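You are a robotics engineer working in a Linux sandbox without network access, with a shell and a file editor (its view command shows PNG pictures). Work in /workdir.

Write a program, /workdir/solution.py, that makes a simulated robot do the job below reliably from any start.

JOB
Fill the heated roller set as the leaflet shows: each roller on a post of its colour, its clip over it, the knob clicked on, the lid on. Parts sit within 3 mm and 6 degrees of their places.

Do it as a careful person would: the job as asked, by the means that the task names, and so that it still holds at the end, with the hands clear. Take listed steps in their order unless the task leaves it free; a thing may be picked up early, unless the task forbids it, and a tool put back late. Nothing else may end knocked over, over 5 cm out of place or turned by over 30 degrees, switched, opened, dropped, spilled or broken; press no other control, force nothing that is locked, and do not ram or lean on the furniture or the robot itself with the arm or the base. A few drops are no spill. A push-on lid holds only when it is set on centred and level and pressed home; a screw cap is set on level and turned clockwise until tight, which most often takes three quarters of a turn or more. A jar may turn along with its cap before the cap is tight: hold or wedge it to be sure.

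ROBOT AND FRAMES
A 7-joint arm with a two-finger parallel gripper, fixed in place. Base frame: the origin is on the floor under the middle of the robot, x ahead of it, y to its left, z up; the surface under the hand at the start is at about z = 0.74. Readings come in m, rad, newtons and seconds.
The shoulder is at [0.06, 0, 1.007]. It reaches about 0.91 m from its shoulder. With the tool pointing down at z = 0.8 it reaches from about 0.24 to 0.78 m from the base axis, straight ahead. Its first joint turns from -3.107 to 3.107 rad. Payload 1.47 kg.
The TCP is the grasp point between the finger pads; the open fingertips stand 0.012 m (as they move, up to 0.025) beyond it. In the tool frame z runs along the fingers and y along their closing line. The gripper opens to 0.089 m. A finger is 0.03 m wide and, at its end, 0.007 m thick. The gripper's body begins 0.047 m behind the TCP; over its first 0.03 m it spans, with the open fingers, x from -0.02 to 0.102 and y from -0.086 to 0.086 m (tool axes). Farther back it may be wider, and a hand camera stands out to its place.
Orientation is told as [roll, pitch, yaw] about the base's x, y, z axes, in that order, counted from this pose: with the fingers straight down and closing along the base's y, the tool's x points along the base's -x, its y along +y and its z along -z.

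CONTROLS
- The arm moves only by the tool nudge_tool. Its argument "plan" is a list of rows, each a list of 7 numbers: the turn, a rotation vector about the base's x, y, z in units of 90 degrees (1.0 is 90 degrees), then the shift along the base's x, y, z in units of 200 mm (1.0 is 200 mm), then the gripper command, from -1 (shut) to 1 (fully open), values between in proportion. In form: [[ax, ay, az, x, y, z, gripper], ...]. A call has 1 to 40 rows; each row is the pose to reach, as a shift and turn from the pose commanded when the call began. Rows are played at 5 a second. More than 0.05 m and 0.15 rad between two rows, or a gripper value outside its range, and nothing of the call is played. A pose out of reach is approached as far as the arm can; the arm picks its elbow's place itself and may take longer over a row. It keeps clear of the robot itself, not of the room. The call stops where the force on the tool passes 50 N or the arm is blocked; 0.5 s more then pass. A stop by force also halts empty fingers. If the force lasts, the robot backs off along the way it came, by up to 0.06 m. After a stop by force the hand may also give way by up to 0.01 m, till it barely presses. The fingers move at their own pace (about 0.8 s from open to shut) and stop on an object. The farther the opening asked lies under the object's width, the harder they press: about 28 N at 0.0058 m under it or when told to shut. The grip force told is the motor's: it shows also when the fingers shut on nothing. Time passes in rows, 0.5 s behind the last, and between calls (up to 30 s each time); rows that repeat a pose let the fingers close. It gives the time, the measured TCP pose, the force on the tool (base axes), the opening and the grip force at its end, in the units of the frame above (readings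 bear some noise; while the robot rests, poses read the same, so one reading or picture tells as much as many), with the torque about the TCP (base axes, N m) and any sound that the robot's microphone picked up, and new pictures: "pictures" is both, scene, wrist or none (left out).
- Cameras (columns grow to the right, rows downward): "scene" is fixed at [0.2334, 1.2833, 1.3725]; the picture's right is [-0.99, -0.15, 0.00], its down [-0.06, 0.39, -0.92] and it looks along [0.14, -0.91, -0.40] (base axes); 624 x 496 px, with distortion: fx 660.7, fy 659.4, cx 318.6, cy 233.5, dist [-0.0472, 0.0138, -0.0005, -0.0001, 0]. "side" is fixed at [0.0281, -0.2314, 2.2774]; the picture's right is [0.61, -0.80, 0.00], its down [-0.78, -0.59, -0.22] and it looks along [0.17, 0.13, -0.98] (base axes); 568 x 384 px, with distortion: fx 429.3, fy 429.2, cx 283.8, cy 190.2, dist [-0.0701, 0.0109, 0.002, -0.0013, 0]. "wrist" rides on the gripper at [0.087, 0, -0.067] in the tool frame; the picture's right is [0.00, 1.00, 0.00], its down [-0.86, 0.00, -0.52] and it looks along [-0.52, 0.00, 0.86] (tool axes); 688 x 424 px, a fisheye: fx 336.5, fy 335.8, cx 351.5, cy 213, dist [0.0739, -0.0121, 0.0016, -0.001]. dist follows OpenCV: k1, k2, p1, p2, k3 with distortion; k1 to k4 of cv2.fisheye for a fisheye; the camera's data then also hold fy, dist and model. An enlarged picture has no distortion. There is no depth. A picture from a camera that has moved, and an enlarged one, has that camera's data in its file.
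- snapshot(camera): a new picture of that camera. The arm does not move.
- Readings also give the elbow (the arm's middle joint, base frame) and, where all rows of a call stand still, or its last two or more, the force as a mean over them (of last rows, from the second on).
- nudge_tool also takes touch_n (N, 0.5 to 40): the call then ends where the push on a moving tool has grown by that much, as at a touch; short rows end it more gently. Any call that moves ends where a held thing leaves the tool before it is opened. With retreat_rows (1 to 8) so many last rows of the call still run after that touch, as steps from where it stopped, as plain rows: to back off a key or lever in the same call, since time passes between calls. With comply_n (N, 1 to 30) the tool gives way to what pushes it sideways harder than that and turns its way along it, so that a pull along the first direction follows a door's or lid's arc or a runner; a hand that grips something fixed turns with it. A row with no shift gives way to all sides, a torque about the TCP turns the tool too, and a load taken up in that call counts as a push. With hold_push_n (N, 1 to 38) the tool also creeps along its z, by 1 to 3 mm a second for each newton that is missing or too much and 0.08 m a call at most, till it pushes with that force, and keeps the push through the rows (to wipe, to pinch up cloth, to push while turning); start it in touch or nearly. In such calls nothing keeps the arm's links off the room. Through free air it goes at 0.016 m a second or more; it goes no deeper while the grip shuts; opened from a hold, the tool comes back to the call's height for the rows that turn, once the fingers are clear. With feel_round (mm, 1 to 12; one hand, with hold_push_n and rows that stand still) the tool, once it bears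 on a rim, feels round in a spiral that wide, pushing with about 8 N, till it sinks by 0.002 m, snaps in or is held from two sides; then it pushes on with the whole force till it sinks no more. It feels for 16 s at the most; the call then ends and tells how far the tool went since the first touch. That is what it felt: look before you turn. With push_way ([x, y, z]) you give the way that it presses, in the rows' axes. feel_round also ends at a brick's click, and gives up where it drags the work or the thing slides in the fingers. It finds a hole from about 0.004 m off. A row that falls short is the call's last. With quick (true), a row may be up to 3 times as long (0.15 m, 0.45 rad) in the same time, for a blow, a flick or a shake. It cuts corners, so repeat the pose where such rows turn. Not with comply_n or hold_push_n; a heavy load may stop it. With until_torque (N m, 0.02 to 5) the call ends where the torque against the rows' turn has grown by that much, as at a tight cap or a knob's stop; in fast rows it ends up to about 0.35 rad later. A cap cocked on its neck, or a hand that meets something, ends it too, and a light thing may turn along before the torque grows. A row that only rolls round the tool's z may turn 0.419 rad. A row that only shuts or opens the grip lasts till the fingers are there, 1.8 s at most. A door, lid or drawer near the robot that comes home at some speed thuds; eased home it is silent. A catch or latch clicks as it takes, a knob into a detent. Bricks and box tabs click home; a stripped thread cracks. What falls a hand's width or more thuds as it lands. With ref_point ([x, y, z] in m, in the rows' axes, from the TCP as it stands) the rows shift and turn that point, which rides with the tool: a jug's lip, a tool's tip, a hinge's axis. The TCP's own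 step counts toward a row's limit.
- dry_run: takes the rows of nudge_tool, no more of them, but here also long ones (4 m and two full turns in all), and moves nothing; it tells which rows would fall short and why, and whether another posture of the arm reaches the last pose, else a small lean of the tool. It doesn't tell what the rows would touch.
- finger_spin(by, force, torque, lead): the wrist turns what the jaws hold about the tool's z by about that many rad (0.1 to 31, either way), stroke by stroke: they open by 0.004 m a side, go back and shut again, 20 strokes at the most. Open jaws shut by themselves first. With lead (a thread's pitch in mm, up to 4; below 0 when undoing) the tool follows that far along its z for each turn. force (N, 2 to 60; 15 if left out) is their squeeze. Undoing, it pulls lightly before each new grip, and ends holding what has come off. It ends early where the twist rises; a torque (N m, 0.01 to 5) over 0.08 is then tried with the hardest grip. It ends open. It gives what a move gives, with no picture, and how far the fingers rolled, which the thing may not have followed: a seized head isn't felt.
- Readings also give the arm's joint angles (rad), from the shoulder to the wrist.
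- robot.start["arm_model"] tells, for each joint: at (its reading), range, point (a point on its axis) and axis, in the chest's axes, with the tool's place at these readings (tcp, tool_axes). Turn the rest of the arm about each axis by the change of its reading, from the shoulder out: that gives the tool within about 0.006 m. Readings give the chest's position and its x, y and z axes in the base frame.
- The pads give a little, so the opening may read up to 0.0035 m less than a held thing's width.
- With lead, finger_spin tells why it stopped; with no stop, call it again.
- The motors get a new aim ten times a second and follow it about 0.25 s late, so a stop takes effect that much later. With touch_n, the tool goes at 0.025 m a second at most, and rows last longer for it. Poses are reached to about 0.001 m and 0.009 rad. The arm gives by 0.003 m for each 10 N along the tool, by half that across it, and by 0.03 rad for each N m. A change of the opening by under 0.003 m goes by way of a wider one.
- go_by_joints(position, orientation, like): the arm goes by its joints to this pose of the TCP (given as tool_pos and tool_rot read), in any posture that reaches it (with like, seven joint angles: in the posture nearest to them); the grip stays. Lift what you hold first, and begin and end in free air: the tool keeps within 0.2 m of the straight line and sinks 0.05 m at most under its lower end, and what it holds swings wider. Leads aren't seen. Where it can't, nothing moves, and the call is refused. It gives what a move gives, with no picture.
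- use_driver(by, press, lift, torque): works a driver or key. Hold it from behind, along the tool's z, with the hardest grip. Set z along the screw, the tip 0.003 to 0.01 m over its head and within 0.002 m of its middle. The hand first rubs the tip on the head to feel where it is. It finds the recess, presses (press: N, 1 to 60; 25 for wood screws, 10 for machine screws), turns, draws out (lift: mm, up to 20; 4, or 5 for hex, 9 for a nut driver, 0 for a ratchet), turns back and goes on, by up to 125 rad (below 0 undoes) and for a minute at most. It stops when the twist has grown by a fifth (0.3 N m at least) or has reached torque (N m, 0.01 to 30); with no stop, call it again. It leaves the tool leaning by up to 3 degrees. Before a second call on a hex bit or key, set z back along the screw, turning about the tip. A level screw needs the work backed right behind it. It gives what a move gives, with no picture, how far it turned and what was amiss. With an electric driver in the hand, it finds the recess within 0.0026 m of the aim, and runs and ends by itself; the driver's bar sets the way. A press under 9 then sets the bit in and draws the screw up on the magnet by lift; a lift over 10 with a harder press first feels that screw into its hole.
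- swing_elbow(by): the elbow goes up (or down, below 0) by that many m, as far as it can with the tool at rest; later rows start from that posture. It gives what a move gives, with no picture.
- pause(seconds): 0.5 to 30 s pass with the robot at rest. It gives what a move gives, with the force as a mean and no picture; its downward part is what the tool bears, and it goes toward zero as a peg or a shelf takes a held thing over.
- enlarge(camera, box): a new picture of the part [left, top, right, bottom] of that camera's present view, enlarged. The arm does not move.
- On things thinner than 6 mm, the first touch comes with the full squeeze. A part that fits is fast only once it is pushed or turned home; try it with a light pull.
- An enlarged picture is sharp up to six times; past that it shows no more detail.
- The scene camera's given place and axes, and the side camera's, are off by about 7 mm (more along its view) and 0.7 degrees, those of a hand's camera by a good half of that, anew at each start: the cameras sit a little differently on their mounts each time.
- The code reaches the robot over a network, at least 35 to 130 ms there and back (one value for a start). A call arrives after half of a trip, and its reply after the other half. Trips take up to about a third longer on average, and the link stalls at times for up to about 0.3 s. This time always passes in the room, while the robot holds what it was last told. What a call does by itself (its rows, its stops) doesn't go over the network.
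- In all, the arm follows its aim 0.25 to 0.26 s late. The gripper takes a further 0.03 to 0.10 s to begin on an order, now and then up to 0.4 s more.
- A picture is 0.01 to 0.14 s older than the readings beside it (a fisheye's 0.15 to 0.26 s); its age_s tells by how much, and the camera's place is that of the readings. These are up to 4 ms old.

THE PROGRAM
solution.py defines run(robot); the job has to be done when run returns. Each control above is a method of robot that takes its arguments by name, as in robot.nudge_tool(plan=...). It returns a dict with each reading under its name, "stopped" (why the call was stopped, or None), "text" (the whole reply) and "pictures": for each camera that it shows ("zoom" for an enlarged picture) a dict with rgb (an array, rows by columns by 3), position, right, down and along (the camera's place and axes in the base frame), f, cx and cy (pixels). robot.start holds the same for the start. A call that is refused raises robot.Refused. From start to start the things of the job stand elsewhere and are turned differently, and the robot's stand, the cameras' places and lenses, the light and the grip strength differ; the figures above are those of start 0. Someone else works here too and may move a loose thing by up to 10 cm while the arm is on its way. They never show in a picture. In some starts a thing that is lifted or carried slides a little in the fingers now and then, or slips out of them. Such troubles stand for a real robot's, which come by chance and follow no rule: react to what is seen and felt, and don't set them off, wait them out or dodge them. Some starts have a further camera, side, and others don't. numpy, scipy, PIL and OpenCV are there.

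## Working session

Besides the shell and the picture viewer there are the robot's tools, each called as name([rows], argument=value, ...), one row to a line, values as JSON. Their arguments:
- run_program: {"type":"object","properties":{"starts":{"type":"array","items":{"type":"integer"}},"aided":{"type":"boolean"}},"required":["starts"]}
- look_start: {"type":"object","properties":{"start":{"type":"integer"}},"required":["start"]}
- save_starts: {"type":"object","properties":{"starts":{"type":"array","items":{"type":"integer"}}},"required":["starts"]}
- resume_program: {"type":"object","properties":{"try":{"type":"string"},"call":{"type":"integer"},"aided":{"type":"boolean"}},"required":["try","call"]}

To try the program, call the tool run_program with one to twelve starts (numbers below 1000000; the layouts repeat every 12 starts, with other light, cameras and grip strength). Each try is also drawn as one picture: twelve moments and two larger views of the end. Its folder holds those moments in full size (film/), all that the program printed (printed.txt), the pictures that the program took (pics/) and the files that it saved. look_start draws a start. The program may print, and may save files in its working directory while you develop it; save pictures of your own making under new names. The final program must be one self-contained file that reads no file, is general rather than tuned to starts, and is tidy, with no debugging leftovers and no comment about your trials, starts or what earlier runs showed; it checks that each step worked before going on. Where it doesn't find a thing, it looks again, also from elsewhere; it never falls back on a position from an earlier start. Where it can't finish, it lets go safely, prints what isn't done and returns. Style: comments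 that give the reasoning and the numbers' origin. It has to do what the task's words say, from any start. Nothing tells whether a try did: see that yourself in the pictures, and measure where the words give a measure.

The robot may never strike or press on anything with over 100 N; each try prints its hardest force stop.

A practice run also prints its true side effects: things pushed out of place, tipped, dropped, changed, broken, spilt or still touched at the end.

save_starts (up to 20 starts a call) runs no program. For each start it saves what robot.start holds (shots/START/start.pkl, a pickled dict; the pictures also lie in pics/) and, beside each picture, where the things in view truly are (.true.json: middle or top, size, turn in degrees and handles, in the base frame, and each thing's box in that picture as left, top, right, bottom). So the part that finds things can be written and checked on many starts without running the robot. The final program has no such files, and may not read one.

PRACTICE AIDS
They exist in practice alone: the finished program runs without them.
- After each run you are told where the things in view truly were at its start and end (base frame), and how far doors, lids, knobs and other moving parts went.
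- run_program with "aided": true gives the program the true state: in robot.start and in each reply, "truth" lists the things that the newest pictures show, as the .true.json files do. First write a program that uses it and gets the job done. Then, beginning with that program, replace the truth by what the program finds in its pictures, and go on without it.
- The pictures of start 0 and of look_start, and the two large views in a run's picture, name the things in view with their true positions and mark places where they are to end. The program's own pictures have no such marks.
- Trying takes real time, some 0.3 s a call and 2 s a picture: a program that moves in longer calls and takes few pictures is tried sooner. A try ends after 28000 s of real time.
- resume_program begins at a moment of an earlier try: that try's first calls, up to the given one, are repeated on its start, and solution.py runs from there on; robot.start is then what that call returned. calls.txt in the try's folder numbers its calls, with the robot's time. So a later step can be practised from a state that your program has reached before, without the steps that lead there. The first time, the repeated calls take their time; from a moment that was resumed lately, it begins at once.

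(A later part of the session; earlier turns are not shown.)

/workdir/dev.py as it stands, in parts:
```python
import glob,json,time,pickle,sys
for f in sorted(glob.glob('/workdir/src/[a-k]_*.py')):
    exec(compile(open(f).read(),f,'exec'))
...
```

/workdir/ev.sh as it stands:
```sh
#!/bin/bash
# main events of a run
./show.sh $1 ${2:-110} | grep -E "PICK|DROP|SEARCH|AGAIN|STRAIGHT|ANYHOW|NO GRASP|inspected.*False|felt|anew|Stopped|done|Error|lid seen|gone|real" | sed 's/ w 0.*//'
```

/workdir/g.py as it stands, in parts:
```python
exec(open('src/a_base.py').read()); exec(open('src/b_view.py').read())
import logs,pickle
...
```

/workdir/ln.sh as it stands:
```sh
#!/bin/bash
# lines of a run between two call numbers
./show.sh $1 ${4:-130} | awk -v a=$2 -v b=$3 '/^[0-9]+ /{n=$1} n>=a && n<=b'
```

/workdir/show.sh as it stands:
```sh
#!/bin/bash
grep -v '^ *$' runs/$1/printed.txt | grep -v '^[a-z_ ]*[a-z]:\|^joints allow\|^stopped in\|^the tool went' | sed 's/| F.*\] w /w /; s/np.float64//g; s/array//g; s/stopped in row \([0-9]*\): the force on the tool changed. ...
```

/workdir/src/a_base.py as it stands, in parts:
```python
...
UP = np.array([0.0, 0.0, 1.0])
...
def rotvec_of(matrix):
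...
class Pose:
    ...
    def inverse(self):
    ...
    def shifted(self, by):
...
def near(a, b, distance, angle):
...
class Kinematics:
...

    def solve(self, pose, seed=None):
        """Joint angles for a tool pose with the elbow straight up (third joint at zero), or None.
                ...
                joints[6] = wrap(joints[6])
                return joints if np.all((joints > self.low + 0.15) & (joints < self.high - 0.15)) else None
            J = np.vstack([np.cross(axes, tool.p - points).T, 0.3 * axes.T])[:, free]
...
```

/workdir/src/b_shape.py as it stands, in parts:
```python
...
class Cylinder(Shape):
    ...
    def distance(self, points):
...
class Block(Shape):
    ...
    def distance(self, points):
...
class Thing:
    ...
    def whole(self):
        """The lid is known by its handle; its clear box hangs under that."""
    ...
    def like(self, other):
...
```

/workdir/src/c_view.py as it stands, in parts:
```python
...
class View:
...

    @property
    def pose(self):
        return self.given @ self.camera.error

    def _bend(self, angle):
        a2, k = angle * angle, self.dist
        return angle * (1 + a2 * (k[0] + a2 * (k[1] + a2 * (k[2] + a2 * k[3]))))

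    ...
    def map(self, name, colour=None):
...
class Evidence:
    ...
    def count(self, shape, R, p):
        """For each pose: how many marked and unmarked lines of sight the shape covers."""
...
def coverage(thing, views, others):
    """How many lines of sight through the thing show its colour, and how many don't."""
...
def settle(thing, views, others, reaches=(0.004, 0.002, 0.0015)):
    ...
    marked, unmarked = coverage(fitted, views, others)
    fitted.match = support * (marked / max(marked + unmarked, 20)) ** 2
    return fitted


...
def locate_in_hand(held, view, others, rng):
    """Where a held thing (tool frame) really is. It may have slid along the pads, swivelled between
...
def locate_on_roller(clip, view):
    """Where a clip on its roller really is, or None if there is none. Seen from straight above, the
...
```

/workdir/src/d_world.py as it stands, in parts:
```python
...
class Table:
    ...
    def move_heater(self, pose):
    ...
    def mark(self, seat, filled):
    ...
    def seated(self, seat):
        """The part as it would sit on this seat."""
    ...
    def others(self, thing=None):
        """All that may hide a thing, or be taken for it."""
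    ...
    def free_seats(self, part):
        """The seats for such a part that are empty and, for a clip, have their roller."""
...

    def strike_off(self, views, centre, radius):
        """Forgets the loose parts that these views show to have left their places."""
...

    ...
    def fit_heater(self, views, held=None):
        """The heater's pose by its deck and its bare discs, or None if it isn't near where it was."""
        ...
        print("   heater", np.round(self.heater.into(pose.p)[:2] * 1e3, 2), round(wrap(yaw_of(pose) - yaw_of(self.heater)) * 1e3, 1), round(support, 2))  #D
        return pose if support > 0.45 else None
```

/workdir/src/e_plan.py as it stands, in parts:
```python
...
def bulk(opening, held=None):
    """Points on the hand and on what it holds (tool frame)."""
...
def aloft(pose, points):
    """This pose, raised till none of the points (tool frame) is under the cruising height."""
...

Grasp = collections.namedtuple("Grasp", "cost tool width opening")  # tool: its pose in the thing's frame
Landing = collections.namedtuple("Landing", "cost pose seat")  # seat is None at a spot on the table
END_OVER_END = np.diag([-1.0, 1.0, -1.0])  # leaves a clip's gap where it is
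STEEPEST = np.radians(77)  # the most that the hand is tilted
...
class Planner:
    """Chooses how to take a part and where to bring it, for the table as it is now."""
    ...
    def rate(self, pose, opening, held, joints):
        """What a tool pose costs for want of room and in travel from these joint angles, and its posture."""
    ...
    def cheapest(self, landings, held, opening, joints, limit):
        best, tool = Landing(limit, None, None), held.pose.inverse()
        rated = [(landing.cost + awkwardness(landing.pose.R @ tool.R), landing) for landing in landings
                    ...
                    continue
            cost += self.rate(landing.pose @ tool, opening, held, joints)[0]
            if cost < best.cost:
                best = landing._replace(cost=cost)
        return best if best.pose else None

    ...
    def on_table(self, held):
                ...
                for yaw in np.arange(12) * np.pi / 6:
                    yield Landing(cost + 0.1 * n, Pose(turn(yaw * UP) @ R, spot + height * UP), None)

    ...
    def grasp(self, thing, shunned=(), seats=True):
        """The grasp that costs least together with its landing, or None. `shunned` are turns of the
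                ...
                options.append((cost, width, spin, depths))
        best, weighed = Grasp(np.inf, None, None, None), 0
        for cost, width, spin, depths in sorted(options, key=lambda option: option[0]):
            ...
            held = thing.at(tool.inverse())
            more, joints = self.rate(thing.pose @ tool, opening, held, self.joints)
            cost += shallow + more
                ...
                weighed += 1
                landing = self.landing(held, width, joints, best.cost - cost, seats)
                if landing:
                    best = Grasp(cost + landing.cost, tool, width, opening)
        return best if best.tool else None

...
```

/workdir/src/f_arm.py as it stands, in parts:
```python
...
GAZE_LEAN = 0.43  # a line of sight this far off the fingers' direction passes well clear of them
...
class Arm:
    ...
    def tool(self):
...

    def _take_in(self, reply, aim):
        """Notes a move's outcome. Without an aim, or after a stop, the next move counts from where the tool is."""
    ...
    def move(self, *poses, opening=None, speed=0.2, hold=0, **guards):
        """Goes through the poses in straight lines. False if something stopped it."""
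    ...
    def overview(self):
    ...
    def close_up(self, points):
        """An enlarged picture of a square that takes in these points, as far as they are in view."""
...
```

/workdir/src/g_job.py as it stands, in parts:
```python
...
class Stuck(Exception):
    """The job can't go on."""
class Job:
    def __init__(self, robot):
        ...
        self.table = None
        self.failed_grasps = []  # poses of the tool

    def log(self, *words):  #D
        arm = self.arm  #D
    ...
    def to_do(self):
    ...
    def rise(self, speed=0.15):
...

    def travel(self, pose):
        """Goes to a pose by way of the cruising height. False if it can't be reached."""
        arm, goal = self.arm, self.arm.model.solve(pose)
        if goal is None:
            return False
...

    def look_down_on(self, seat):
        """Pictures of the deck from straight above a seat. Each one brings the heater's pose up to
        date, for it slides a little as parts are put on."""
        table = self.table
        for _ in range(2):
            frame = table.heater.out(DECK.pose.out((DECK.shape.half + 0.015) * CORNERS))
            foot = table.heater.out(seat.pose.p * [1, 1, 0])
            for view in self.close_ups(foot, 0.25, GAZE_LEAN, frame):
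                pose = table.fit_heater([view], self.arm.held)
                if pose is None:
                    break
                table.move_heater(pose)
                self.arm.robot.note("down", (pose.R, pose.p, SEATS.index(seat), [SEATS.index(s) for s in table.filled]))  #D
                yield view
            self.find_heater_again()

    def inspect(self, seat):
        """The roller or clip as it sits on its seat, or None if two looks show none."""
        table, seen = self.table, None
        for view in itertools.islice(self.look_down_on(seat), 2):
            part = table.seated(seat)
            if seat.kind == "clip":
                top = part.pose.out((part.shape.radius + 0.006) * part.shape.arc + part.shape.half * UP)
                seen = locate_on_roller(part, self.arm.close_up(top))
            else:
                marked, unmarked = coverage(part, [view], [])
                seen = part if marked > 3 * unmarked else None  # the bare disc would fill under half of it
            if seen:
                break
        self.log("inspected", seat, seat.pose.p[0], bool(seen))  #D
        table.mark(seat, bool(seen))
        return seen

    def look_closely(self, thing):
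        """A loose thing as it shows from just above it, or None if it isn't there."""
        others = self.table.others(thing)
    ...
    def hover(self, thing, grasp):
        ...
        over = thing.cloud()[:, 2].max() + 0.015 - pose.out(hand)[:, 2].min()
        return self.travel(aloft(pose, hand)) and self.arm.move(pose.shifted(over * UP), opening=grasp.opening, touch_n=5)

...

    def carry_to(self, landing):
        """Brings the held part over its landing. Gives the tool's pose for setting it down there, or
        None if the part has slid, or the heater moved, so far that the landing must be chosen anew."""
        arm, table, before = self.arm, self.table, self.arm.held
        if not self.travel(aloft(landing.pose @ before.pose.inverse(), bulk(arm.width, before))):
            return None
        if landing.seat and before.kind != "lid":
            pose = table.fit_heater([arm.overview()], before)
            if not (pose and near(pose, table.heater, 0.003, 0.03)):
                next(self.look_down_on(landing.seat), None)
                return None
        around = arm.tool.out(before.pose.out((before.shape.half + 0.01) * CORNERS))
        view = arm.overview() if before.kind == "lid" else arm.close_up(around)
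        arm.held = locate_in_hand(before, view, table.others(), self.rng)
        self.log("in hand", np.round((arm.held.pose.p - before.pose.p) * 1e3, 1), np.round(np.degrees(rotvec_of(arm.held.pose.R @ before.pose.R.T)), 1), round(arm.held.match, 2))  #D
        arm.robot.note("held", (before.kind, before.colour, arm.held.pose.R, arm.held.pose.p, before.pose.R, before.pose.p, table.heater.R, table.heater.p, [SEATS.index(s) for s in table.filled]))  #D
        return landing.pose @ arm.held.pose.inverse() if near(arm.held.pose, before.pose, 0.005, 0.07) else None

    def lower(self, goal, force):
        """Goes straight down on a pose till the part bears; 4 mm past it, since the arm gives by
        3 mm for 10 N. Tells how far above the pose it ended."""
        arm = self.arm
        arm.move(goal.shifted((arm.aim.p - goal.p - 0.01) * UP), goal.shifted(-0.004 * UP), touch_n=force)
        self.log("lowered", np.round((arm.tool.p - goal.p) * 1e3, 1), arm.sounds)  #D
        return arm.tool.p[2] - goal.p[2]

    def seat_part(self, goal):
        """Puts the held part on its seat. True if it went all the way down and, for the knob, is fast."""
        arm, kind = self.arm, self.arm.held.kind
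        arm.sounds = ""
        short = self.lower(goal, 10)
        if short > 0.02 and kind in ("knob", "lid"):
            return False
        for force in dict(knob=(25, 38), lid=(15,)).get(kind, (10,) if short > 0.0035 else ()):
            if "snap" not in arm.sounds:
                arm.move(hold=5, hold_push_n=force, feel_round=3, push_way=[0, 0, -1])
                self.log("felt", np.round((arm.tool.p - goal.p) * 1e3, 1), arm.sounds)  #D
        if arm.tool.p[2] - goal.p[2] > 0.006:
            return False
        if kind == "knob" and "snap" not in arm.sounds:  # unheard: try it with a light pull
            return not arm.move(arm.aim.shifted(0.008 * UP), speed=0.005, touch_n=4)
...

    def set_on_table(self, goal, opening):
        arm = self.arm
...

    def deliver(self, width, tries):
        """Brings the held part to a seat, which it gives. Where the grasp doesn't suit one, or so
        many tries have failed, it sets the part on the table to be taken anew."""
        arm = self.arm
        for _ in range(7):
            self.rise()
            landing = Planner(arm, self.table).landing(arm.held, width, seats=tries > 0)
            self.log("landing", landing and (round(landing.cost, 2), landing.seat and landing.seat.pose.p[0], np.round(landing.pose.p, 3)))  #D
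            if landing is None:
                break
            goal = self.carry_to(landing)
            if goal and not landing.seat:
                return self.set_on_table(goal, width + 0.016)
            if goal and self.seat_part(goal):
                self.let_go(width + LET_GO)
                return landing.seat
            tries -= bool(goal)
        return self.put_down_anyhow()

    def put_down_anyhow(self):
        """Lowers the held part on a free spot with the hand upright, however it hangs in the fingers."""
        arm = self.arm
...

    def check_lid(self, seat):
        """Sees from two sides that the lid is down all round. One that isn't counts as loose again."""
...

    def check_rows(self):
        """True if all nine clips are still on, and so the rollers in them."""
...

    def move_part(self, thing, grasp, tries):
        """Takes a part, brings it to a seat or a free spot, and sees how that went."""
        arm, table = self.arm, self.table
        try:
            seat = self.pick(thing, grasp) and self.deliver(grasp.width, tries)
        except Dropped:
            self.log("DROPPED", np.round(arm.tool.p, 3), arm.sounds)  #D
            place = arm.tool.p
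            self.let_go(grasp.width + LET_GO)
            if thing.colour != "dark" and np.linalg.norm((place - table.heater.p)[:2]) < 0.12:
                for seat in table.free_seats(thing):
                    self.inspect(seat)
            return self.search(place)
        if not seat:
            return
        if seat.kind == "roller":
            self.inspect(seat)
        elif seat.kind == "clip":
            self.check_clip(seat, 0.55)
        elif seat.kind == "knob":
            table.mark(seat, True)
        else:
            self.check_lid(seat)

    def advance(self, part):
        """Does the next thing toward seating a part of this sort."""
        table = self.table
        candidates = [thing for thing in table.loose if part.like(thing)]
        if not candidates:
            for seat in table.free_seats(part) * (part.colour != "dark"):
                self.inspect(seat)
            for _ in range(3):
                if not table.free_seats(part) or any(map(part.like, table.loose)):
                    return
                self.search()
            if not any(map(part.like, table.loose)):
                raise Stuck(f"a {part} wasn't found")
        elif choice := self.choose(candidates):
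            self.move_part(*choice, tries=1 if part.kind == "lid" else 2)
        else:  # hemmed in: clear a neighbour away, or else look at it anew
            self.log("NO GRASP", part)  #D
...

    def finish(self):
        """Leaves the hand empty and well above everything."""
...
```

View /workdir/v/a.png

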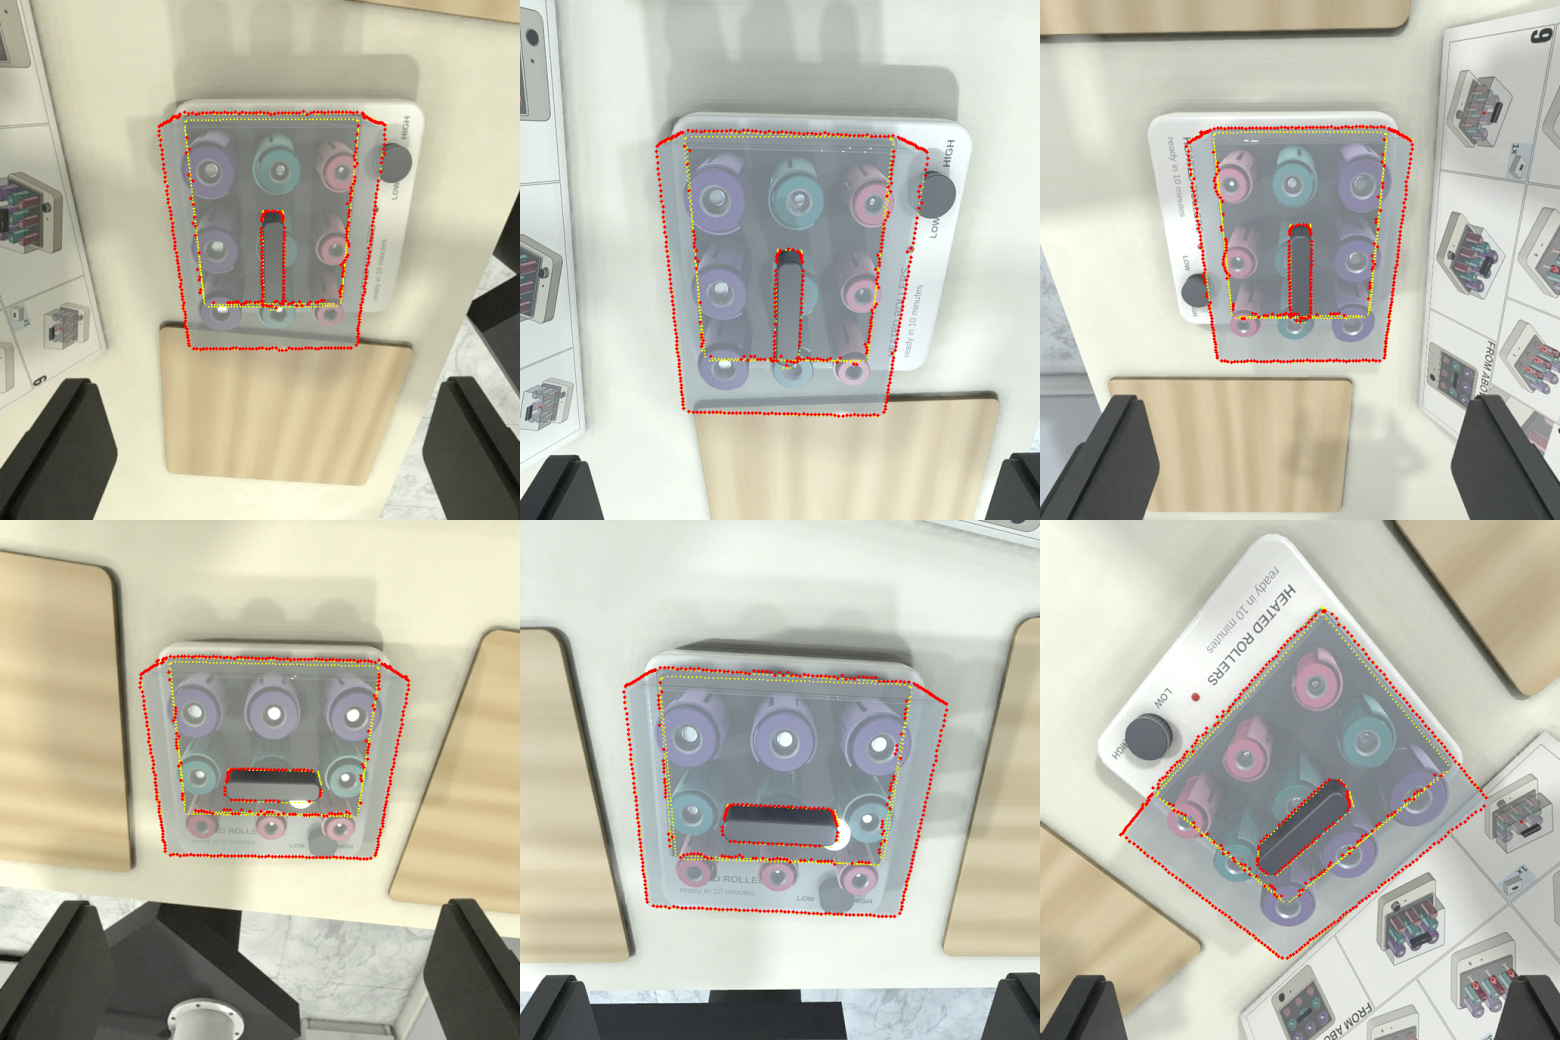

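```bash
cd /workdir && export OMP_NUM_THREADS=1 OPENBLAS_NUM_THREADS=1 && python - <<'EOF'
def sub(p,pairs):
    p='/workdir/src/'+p; s=open(p).read()
    for a,b in pairs:
        if isinstance(a,tuple): a=s[s.index(a[0]):s.index(a[1],s.index(a[0]))]
        assert s.count(a)==1,(p,a[:60],s.count(a)); s=s.replace(a,b)
    open(p,'w').write(s)
open('/workdir/ed.py','w').write('''def sub(p,pairs):
    p='/workdir/src/'+p; s=open(p).read()
    for a,b in pairs:
        if isinstance(a,tuple): a=s[s.index(a[0]):s.index(a[1],s.index(a[0]))]
        assert s.count(a)==1,(p,a[:60],s.count(a)); s=s.replace(a,b)
    open(p,'w').write(s)
''')
sub('d_world.py',[('support > 0.45 else','support > 0.6 else')])
sub('c_view.py',[('''    fitted.match = support * (marked / max(marked + unmarked, 20)) ** 2
''','''    least = 0.6 * (thing.kind == "lid")  # over the dark deck, its handle hardly stands out
    fitted.match = support * max(marked / max(marked + unmarked, 20), least) ** 2
''')])
sub('f_arm.py',[('''    def _take_in(''','''    @property
    def clicked(self):
        """The knob snaps as it takes hold, and pops if it comes off again."""
        return self.sounds.rfind("snap") > self.sounds.rfind("pop")

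    def _take_in(''')])
sub('g_job.py',[
(('    def look_down_on','    def look_closely'),'''    def look_down_on(self, seat):
        """Pictures of the deck from straight above a seat. Each one brings the heater's pose up to
        date, for it slides a little as parts are put on."""
        table = self.table
        for just_found in (False, True):
            frame = table.heater.out(DECK.pose.out((DECK.shape.half + 0.015) * CORNERS))
            foot = table.heater.out(seat.pose.p * [1, 1, 0])
            for view in self.close_ups(foot, 0.25, GAZE_LEAN, frame):
                pose = table.fit_heater([view], self.arm.held)
                if not (pose or just_found):
                    break
                table.move_heater(pose or table.heater)
                self.arm.robot.note("down", (table.heater.R, table.heater.p, SEATS.index(seat), [SEATS.index(s) for s in table.filled]))  #D
                yield view
            self.find_heater_again()

    def inspect(self, seat):
        """The roller or clip as it sits on its seat, or None if two looks show none."""
        table, seen = self.table, None
        table.mark(seat, True)
        for view in itertools.islice(self.look_down_on(seat), 2):
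            part = table.seated(seat)
            if seat.kind == "clip":
                top = part.pose.out((part.shape.radius + 0.006) * part.shape.arc + part.shape.half * UP)
                seen = locate_on_roller(part, self.arm.close_up(top))
            else:
                marked, unmarked = coverage(part, [view], [])
                seen = part if marked > 3 * unmarked else None  # the bare disc would fill under half of it
            if seen:
                break
        self.log("inspected", seat, seat.pose.p[0], bool(seen))  #D
        table.mark(seat, bool(seen))
        return seen

'''),
(('    def carry_to','    def set_on_table'),'''    def carry_to(self, landing):
        """Brings the held part over its landing. Gives the tool's pose for setting it down there, or
        None if the part has slid, or the heater moved, so far that the landing must be chosen anew."""
        arm, table, before = self.arm, self.table, self.arm.held
        above, heater = aloft(landing.pose @ before.pose.inverse(), bulk(arm.width, before)), table.heater
        if not self.travel(above):
            return None
        if landing.seat and before.kind != "lid":  # the lid hides the heater
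            pose = table.fit_heater([arm.overview()], before)
            if not (pose and near(pose, heater, 0.003, 0.03)):
                next(self.look_down_on(landing.seat), None)
                if not (near(table.heater, heater, 0.001, 0.01) and self.travel(above)):
                    return None
        around = arm.tool.out(before.pose.out((before.shape.half + 0.01) * CORNERS))
        view = arm.overview() if before.kind == "lid" else arm.close_up(around)
        arm.held = locate_in_hand(before, view, table.others(), self.rng)
        self.log("in hand", np.round((arm.held.pose.p - before.pose.p) * 1e3, 1), np.round(np.degrees(rotvec_of(arm.held.pose.R @ before.pose.R.T)), 1), round(arm.held.match, 2))  #D
        arm.robot.note("held", (before.kind, before.colour, arm.held.pose.R, arm.held.pose.p, before.pose.R, before.pose.p, table.heater.R, table.heater.p, [SEATS.index(s) for s in table.filled]))  #D
        return landing.pose @ arm.held.pose.inverse() if near(arm.held.pose, before.pose, 0.005, 0.07) else None

    def lower(self, goal, force):
        """Goes straight down on a pose till the push is this hard. It aims past the pose, since the
        arm gives by 0.3 mm a newton. Tells how far above the pose it ended."""
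        arm, past = self.arm, 0.002 + 0.0003 * force
        arm.move(goal.shifted((arm.aim.p - goal.p - 0.01) * UP), goal.shifted(-past * UP), touch_n=force)
        self.log("lowered", np.round((arm.tool.p - goal.p) * 1e3, 1), arm.sounds[-12:])  #D
        return arm.tool.p[2] - goal.p[2]

    def seat_part(self, goal):
        """Puts the held part on its seat, feeling for the way in if it bears on a rim. True if it
        went all the way down. Over about 15 N, parts would slide in the fingers."""
        arm = self.arm
        rim = 0.02 if arm.held.colour == "dark" else 0.07  # shaft and deck are 0.01 high, rollers 0.062
        if 0.003 < self.lower(goal, 10) < rim:
            arm.move(hold=5, hold_push_n=10, feel_round=3, push_way=[0, 0, -1])
            self.log("felt", np.round((arm.tool.p - goal.p) * 1e3, 1), arm.sounds[-12:])  #D
        return arm.tool.p[2] - goal.p[2] < 0.005

    def press(self, seat):
        """Presses the knob or the lid home with the shut fingers. Tells how far it then stands proud."""
        arm, part = self.arm, self.table.seated(seat)
        top, hand = part.pose.out(part.shape.half * UP), arm.aim.out(bulk(0.0))
        goal = arm.aim.shifted(top - hand[hand[:, 2] < hand[:, 2].min() + 0.001].mean(0))
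        arm.move(arm.aim.shifted(UP * max(goal.p[2] + 0.02 - arm.aim.p[2], 0)))
        arm.move(opening=0)
        proud = self.lower(goal, 20)
        if seat.kind == "lid": arm.move(goal.shifted(0.02 * UP)); self.lower(goal, 38)  #D
        arm.move(goal.shifted(0.02 * UP), speed=0.1)
        return proud

'''),
(('    def deliver','    def put_down_anyhow'),'''    def deliver(self, width, tries):
        """Brings the held part to a seat, which it gives. Where the grasp doesn't suit one, or so
        many tries have failed, it sets the part on the table to be taken anew."""
        arm = self.arm
        for _ in range(7):
            self.rise()
            landing = Planner(arm, self.table).landing(arm.held, width, seats=tries > 0)
            self.log("landing", landing and (round(landing.cost, 2), landing.seat and landing.seat.pose.p[0], np.round(landing.pose.p, 3)))  #D
            if landing is None:
                break
            goal = self.carry_to(landing)
            if goal and not landing.seat:
                return self.set_on_table(goal, width + 0.016)
            if goal and self.seat_part(goal):
                self.let_go(width + LET_GO)
                return landing.seat
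            if goal:
                tries, self.seats_in_doubt = tries - 1, True
        return self.put_down_anyhow()

'''),
('''        self.failed_grasps = []  # poses of the tool
''','''        self.failed_grasps = []  # poses of the tool
        self.seats_in_doubt = False  # whether a seat that counts as free may be filled
'''),
(('    def check_lid','    def check_rows'),'''    def press_home(self, seat):
        """The knob is on when it has clicked, the lid when its handle is as low as it should be: with
        one side on the deck, that stands 4 mm higher. Otherwise the part counts as loose again."""
        part = self.table.seated(seat)
        for _ in range(2):
            if seat.kind == "lid" or not self.arm.clicked:
                proud = self.press(seat)
            if abs(proud) < 0.003 if seat.kind == "lid" else self.arm.clicked:
                return self.table.mark(seat, True)
        self.table.loose.append(part.at(part.pose.shifted(proud * UP)))

'''),
(('    def move_part','    def finish'),'''    def move_part(self, thing, grasp, tries):
        """Takes a part, brings it to a seat or a free spot, and sees how that went."""
        arm, table = self.arm, self.table
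        try:
            seat = self.pick(thing, grasp) and self.deliver(grasp.width, tries)
        except Dropped:
            self.log("DROPPED", np.round(arm.tool.p, 3), arm.sounds[-8:])  #D
            place = arm.tool.p
            self.let_go(grasp.width + LET_GO)
            if np.linalg.norm((place - table.heater.p)[:2]) < 0.12:
                self.check_free_seats(thing)
            return self.search(place)
        if not seat:
            return
        if seat.kind == "roller":
            self.inspect(seat)
        elif seat.kind == "clip":
            self.check_clip(seat, 0.55)
        else:
            self.press_home(seat)

    def advance(self, part):
        """Does the next thing toward seating a part of this sort."""
        table = self.table
        candidates = [thing for thing in table.loose if part.like(thing)]
        if not candidates:
            self.check_free_seats(part)
            for _ in range(3):
                if not table.free_seats(part) or any(map(part.like, table.loose)):
                    return
                self.search()
            if not any(map(part.like, table.loose)):
                raise Stuck(f"a {part} wasn't found")
        elif choice := self.choose(candidates):
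            self.move_part(*choice, tries=1 if part.kind == "lid" else 2)
            if self.seats_in_doubt:
                self.check_free_seats(part)
        else:  # hemmed in: clear a neighbour away, or else look at it anew
            self.log("NO GRASP", part)  #D
            place = candidates[0].pose.p
            neighbours = [t for t in table.loose if t not in candidates and t.whole()[-1].distance(place) < 0.07]
            if choice := self.choose(neighbours, seats=False):
                self.move_part(*choice, tries=0)
            else:
                table.loose.remove(candidates[0])
                self.search(place)

    def work(self):
        """Goes through the leaflet's steps, and no farther than one that can't be done."""
        self.get_to_know()
        efforts = collections.Counter()
        while self.to_do():
            part = self.to_do()[0]
            efforts[str(part)] += 1
            if efforts[str(part)] > (10 if part.colour == "dark" else 22):
                raise Stuck(f"a {part} couldn't be put on")
            if part.colour != "dark" or not self.table.lid_is_off() or self.check_rows():
                self.advance(part)

'''),
('''    def check_rows(self):''','''    def check_free_seats(self, part):
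        """A roller or clip may be on a seat without that being known: it may have fallen onto it."""
        self.seats_in_doubt = False
        for seat in self.table.free_seats(part) * (part.colour != "dark"):
            self.inspect(seat)

    def check_rows(self):'''),
])
sub('d_world.py',[('''    def strike_off(''','''    def lid_is_off(self):
        return any(t.kind == "lid" and np.linalg.norm((t.pose.p - self.heater.p)[:2]) > 0.14 for t in self.loose)

    def strike_off(''')])
EOF
./build.sh; ./ln.sh 013_start2 185 225 130; ./ln.sh 013_start6 45 75 130;  ./ev.sh 013_start10 | grep -A3 "NO GRASP"
```

```text
188 307.2 look [-0.2 -0.2 -0.7] [-0.  0. -0.] 0.92 w 0.0461 
189 309.5 down [ 0.6  0.8 -1.6] w 0.0461 
190 310.7 shut [ 0.7  0.8 -1.4] 0.03 w 0.0295 
191 313.1 landing ((0.14), (0.0), ([ 0.509, -0.05 ,  0.819])) w 0.0295 
   heater [-0.63  0.48] -0.7 0.93
195 317.2 in hand [ 1.2  0.3 -0.4] [-0.  -0.2 -0. ] 0.99 w 0.0295 
196 322.1 lowered [0.9 0.  0.2]  w 0.0295 
   heater [-0.02 -0.27] -0.0 0.79
203 330.3 inspected teal roller 0.0 True w 0.0888 
203 330.3 PICK teal roller [0.586 0.08  0.772] tilt 45 hand 0 cost 1.09 0.046 w 0.0888 
208 340.0 look [-0.2 -0.3 -0.3] [0.5 0.2 0.3] 0.9 w 0.046 
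209 342.6 down [ 1.1  0.6 -1. ] w 0.046 
210 343.7 shut [ 1.1  0.6 -0.9] 0.03 w 0.0288 
211 345.3 landing ((0.92), (-0.06), ([0.51 , 0.01 , 0.819])) w 0.0288 
211 345.3 landing ((0.92), (-0.06), ([0.51 , 0.01 , 0.819])) w 0.0288 
211 345.3 landing ((0.92), (-0.06), ([0.51 , 0.01 , 0.819])) w 0.0288 
211 345.3 landing ((0.92), (-0.06), ([0.51 , 0.01 , 0.819])) w 0.0288 
211 345.3 landing ((0.92), (-0.06), ([0.51 , 0.01 , 0.819])) w 0.0288 
211 345.3 landing ((0.92), (-0.06), ([0.51 , 0.01 , 0.819])) w 0.0288 
211 345.3 landing ((0.92), (-0.06), ([0.51 , 0.01 , 0.819])) w 0.0288 
211 345.3 ANYHOW w 0.0288 
214 356.4 lowered [ 1.3 -0.   7.4]  w 0.0288 TOUCH
216 359.4 PICK teal roller [0.472 0.232 0.78 ] tilt 45 hand 15 cost 0.97 0.046 w 0.089 
221 367.7   anew 0.07 0.97 [  3.9   2.7 -17.5] w 0.046 
221 367.7 look [  3.9   2.7 -17.5] [-14.2  43.6   3.8] 0.97 w 0.046 
221 367.7 PICK teal roller [0.476 0.235 0.762] tilt 90 hand 45 cost 2.71 0.046 w 0.046 
222 370.7 via [ 0.5   0.02  0.02  2.27 -0.    0.59  0.  ] w 0.046 
53 75.0 calibrated 0.0001 [0.5408 0.4072 0.7881] -45.64 w 0.0887 
   saw purple roller [0.3847 0.4397 0.7747] 44 0.87 3
   saw purple roller [0.1535 0.7063 0.7719] 0 0.82 2
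   saw purple roller [0.3187 0.2767 0.7702] 0 0.81 1
   saw purple clip [0.2989 0.6541 0.7777] 0 0.61 3
   saw purple clip [0.0922 0.6338 0.7691] 0 0.61 2
   saw purple clip [0.1515 0.5056 0.7784] 0 0.47 1
   saw teal roller [0.3466 0.5691 0.7792] 0 0.9 3
   saw teal clip [ 0.7117 -0.1309  0.7584] 89 0.87 3
   saw teal roller [0.2234 0.8075 0.7716] 0 0.84 2
   saw teal clip [0.5986 0.2003 0.759 ] 89 0.83 2
   saw teal roller [0.4405 0.2399 0.7716] 0 0.82 1
   saw teal clip [ 0.6588 -0.0102  0.7779] 0 0.79 1
   saw pink roller [0.4643 0.7748 0.7726] 0 0.95 3
   saw pink roller [0.4576 0.506  0.7699] 45 0.95 2
   saw pink roller [0.2614 0.3979 0.7804] 0 0.89 1
   saw pink clip [0.6514 0.2818 0.7691] 0 0.79 3
   saw pink clip [0.4677 0.1674 0.7699] 0 0.73 2
   saw pink clip [0.8283 0.0214 0.7773] 0 0.46 1
   saw lid [0.7906 0.1609 0.8391] 0 0.67 1
   saw knob [0.6436 0.0854 0.7568] 0 0.79 1
53 75.0 PICK purple roller [0.319 0.277 0.77 ] tilt 0 hand 0 cost 0.3 0.052 w 0.0887 
58 100.8   anew 0.0 0.0 [ -6.5   9.4 -24.4] w 0.052 
58 100.8 look [0. 0. 0.] [ 0. -0.  0.] 0.0 w 0.052 
58 100.8 SEARCH [0.31868442 0.27669439 0.77019678] w 0.052 
   saw purple roller [0.4086 0.3138 0.7711] 0 0.93 1
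72 115.0 PICK purple roller [0.409 0.314 0.771] tilt 0 hand 0 cost 0.28 0.052 w 0.0889 
560 850.9 NO GRASP knob
560 850.9 SEARCH [ 0.28934429 -0.38883635  0.75483652]
573 864.0 PICK knob [ 0.289 -0.389  0.754] tilt 27 hand 27 cost 1.22 0.046
587 892.1 felt [-1.3  0.4 -6.6] 
```

```bash
cd /workdir && cat t6.py; ls *.py *.pkl; ./show.sh 013_start10 | grep "saw knob"
```

```text
from dev import *
import io,contextlib
class FakeArm:
    def __init__(s,st): s.model=Kinematics(st); s.joints=np.array([0.3,0,0,1.7,0,1.4,0])
def table_of(s):
    st,cam,G,H=caldata(s); sv=G[0][1]; rng=np.random.default_rng(0)
    f=io.StringIO()
    with contextlib.redirect_stdout(f): T=Table(H,sv,rng)
    return st,T,f.getvalue()
if __name__=='__main__':
  for s in map(int,sys.argv[1:]):
    t0=time.time(); st,T,txt=table_of(s); t1=time.time()
    print('start',s,len(T.loose),round(t1-t0,1),[(l.split()[1],l.split()[-2]) for l in txt.splitlines() if 'knob' in l or 'lid' in l or l.endswith(' 0')])
    P=Planner(FakeArm(st),T); print('  relief',round(time.time()-t1,1))
    im=np.clip((P.relief.heights[::2,::2,0]-0.72)*1500,0,255).astype(np.uint8); im=cv2.applyColorMap(im,cv2.COLORMAP_TURBO)
    for i,j in zip(*cells(T.level_places)): im[i//2,j//2]=255
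    for i,j in zip(*cells(np.array(P.spots))): cv2.circle(im,(j//2,i//2),6,(255,255,255))
    cv2.imwrite(f'v/m{s}.png',im[::-1,::-1][:620,60:940])
    for t in T.loose:
        t1=time.time(); g=P.grasp(t); dt=time.time()-t1
        if g is None: print('   NONE',t,t.pose.p,np.degrees(t.tilt())); continue
        if g.cost>1.6 or dt>2:
            l=P.landing(t.at(g.tool.inverse()),g.width)
            print('  ',t,t.pose.p,round(np.degrees(t.tilt())),'cost',round(g.cost,2),'tilt',round(np.degrees(angle_between((t.pose@g.tool).R[:,2],-UP))),round(np.degrees(angle_between((l.pose@g.tool).R[:,2],-UP))),'seat' if l.seat else 'table',round(g.width*1e3),round(g.opening*1e3),round(dt,1))
def quick(s):
    st,H,loose,lf,g,lp=pickle.load(open(f'/workdir/tab{s}.pkl','rb'))
    T=Table.__new__(Table); T.rng=np.random.default_rng(0); T.filled=[]; T.ground=np.float32(np.kron(g,np.ones((4,4)))); T.level_places=lp
    T.leaflet=[Thing('leaflet','white',LEAFLET,Pose(*a)) for a in lf]; T.loose=[Thing(k,c,SHAPES[k,c],Pose(R,p)) for k,c,R,p in loose]; T.move_heater(Pose(*H))
    return st,T
cal.pkl
cal0.py
cal_wrist.pkl
cal_zoom.pkl
calls.py
dev.py
ed.py
exp1.py
g.py
logs.py
mk.py
mont.py
solution.py
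t1.py
t2.py
t3.py
t4.py
t5.py
t6.py
t7.py
t8.py
t9.py
tab0.pkl
tab1.pkl
tab10.pkl
tab11.pkl
tab2.pkl
tab3.pkl
tab4.pkl
tab5.pkl
tab6.pkl
tab7.pkl
tab8.pkl
tab9.pkl
u1.py
u10.py
u11.py
u12.py
u13.py
u14.py
u15.py
u16.py
u17.py
u18.py
u19.py
u2.py
u20.py
u21.py
u22.py
u23.py
u24.py
u3.py
u4.py
u5.py
u6.py
u7.py
u8.py
u9.py
   saw knob [ 0.2893 -0.3888  0.7548] 37 0.72 1
   saw knob [ 0.2894 -0.389   0.7542] 27 0.86 1
   saw knob [ 0.4463 -0.1397  0.7947] 82 0.47 0
   saw knob [ 0.4751 -0.1809  0.7954] 70 0.36 0
```

```bash
cd /workdir && export OMP_NUM_THREADS=1 OPENBLAS_NUM_THREADS=1 && python - <<'EOF'
from ed import sub
sub('a_base.py',[('def solve(self, pose, seed=None):','def solve(self, pose, seed=None, margin=0.15):'),
('(joints > self.low + 0.15) & (joints < self.high - 0.15)','(joints > self.low + margin) & (joints < self.high - margin)')])
sub('e_plan.py',[
('''Grasp = collections.namedtuple("Grasp", "cost tool width opening")  # tool: its pose in the thing's frame
Landing = collections.namedtuple("Landing", "cost pose seat")  # seat is None at a spot on the table
''','''# tool: its pose in the thing's frame. seat: None at a spot on the table. posture: the joint angles above it.
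Grasp = collections.namedtuple("Grasp", "cost tool width opening posture", defaults=[None] * 4)
Landing = collections.namedtuple("Landing", "cost pose seat posture", defaults=[None] * 3)
'''),
('Landing(limit, None, None)','Landing(limit)'),
('''            cost += self.rate(landing.pose @ tool, opening, held, joints)[0]
            if cost < best.cost:
                best = landing._replace(cost=cost)
''','''            more, posture = self.rate(landing.pose @ tool, opening, held, joints)
            if cost + more < best.cost:
                best = landing._replace(cost=cost + more, posture=posture)
'''),
('spot + height * UP), None)','spot + height * UP))'),
('Grasp(np.inf, None, None, None)','Grasp(np.inf)'),
('''            more, joints = self.rate(thing''','''            more, posture = self.rate(thing'''),
('self.landing(held, width, joints, best.cost - cost, seats)','self.landing(held, width, posture, best.cost - cost, seats)'),
('Grasp(cost + landing.cost, tool, width, opening)','Grasp(cost + landing.cost, tool, width, opening, posture)'),
])
sub('g_job.py',[
('def travel(self, pose):','def travel(self, pose, posture=None):'),
('self.arm.model.solve(pose)\n','self.arm.model.solve(pose, posture, 0.15 if posture is None else 0.05)\n'),
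('self.travel(aloft(pose, hand)) and self.arm.move(pose.shifted(over * UP), opening=grasp.opening, touch_n=5)','''(self.travel(aloft(pose, hand), grasp.posture)
                and self.arm.move(pose.shifted(over * UP), opening=grasp.opening, touch_n=5))'''),
('''        if not self.travel(above):''','''        if not self.travel(above, landing.posture):'''),
('and self.travel(above)):','and self.travel(above, landing.posture)):'),
])
EOF
./build.sh
```

```text
(no output)
```

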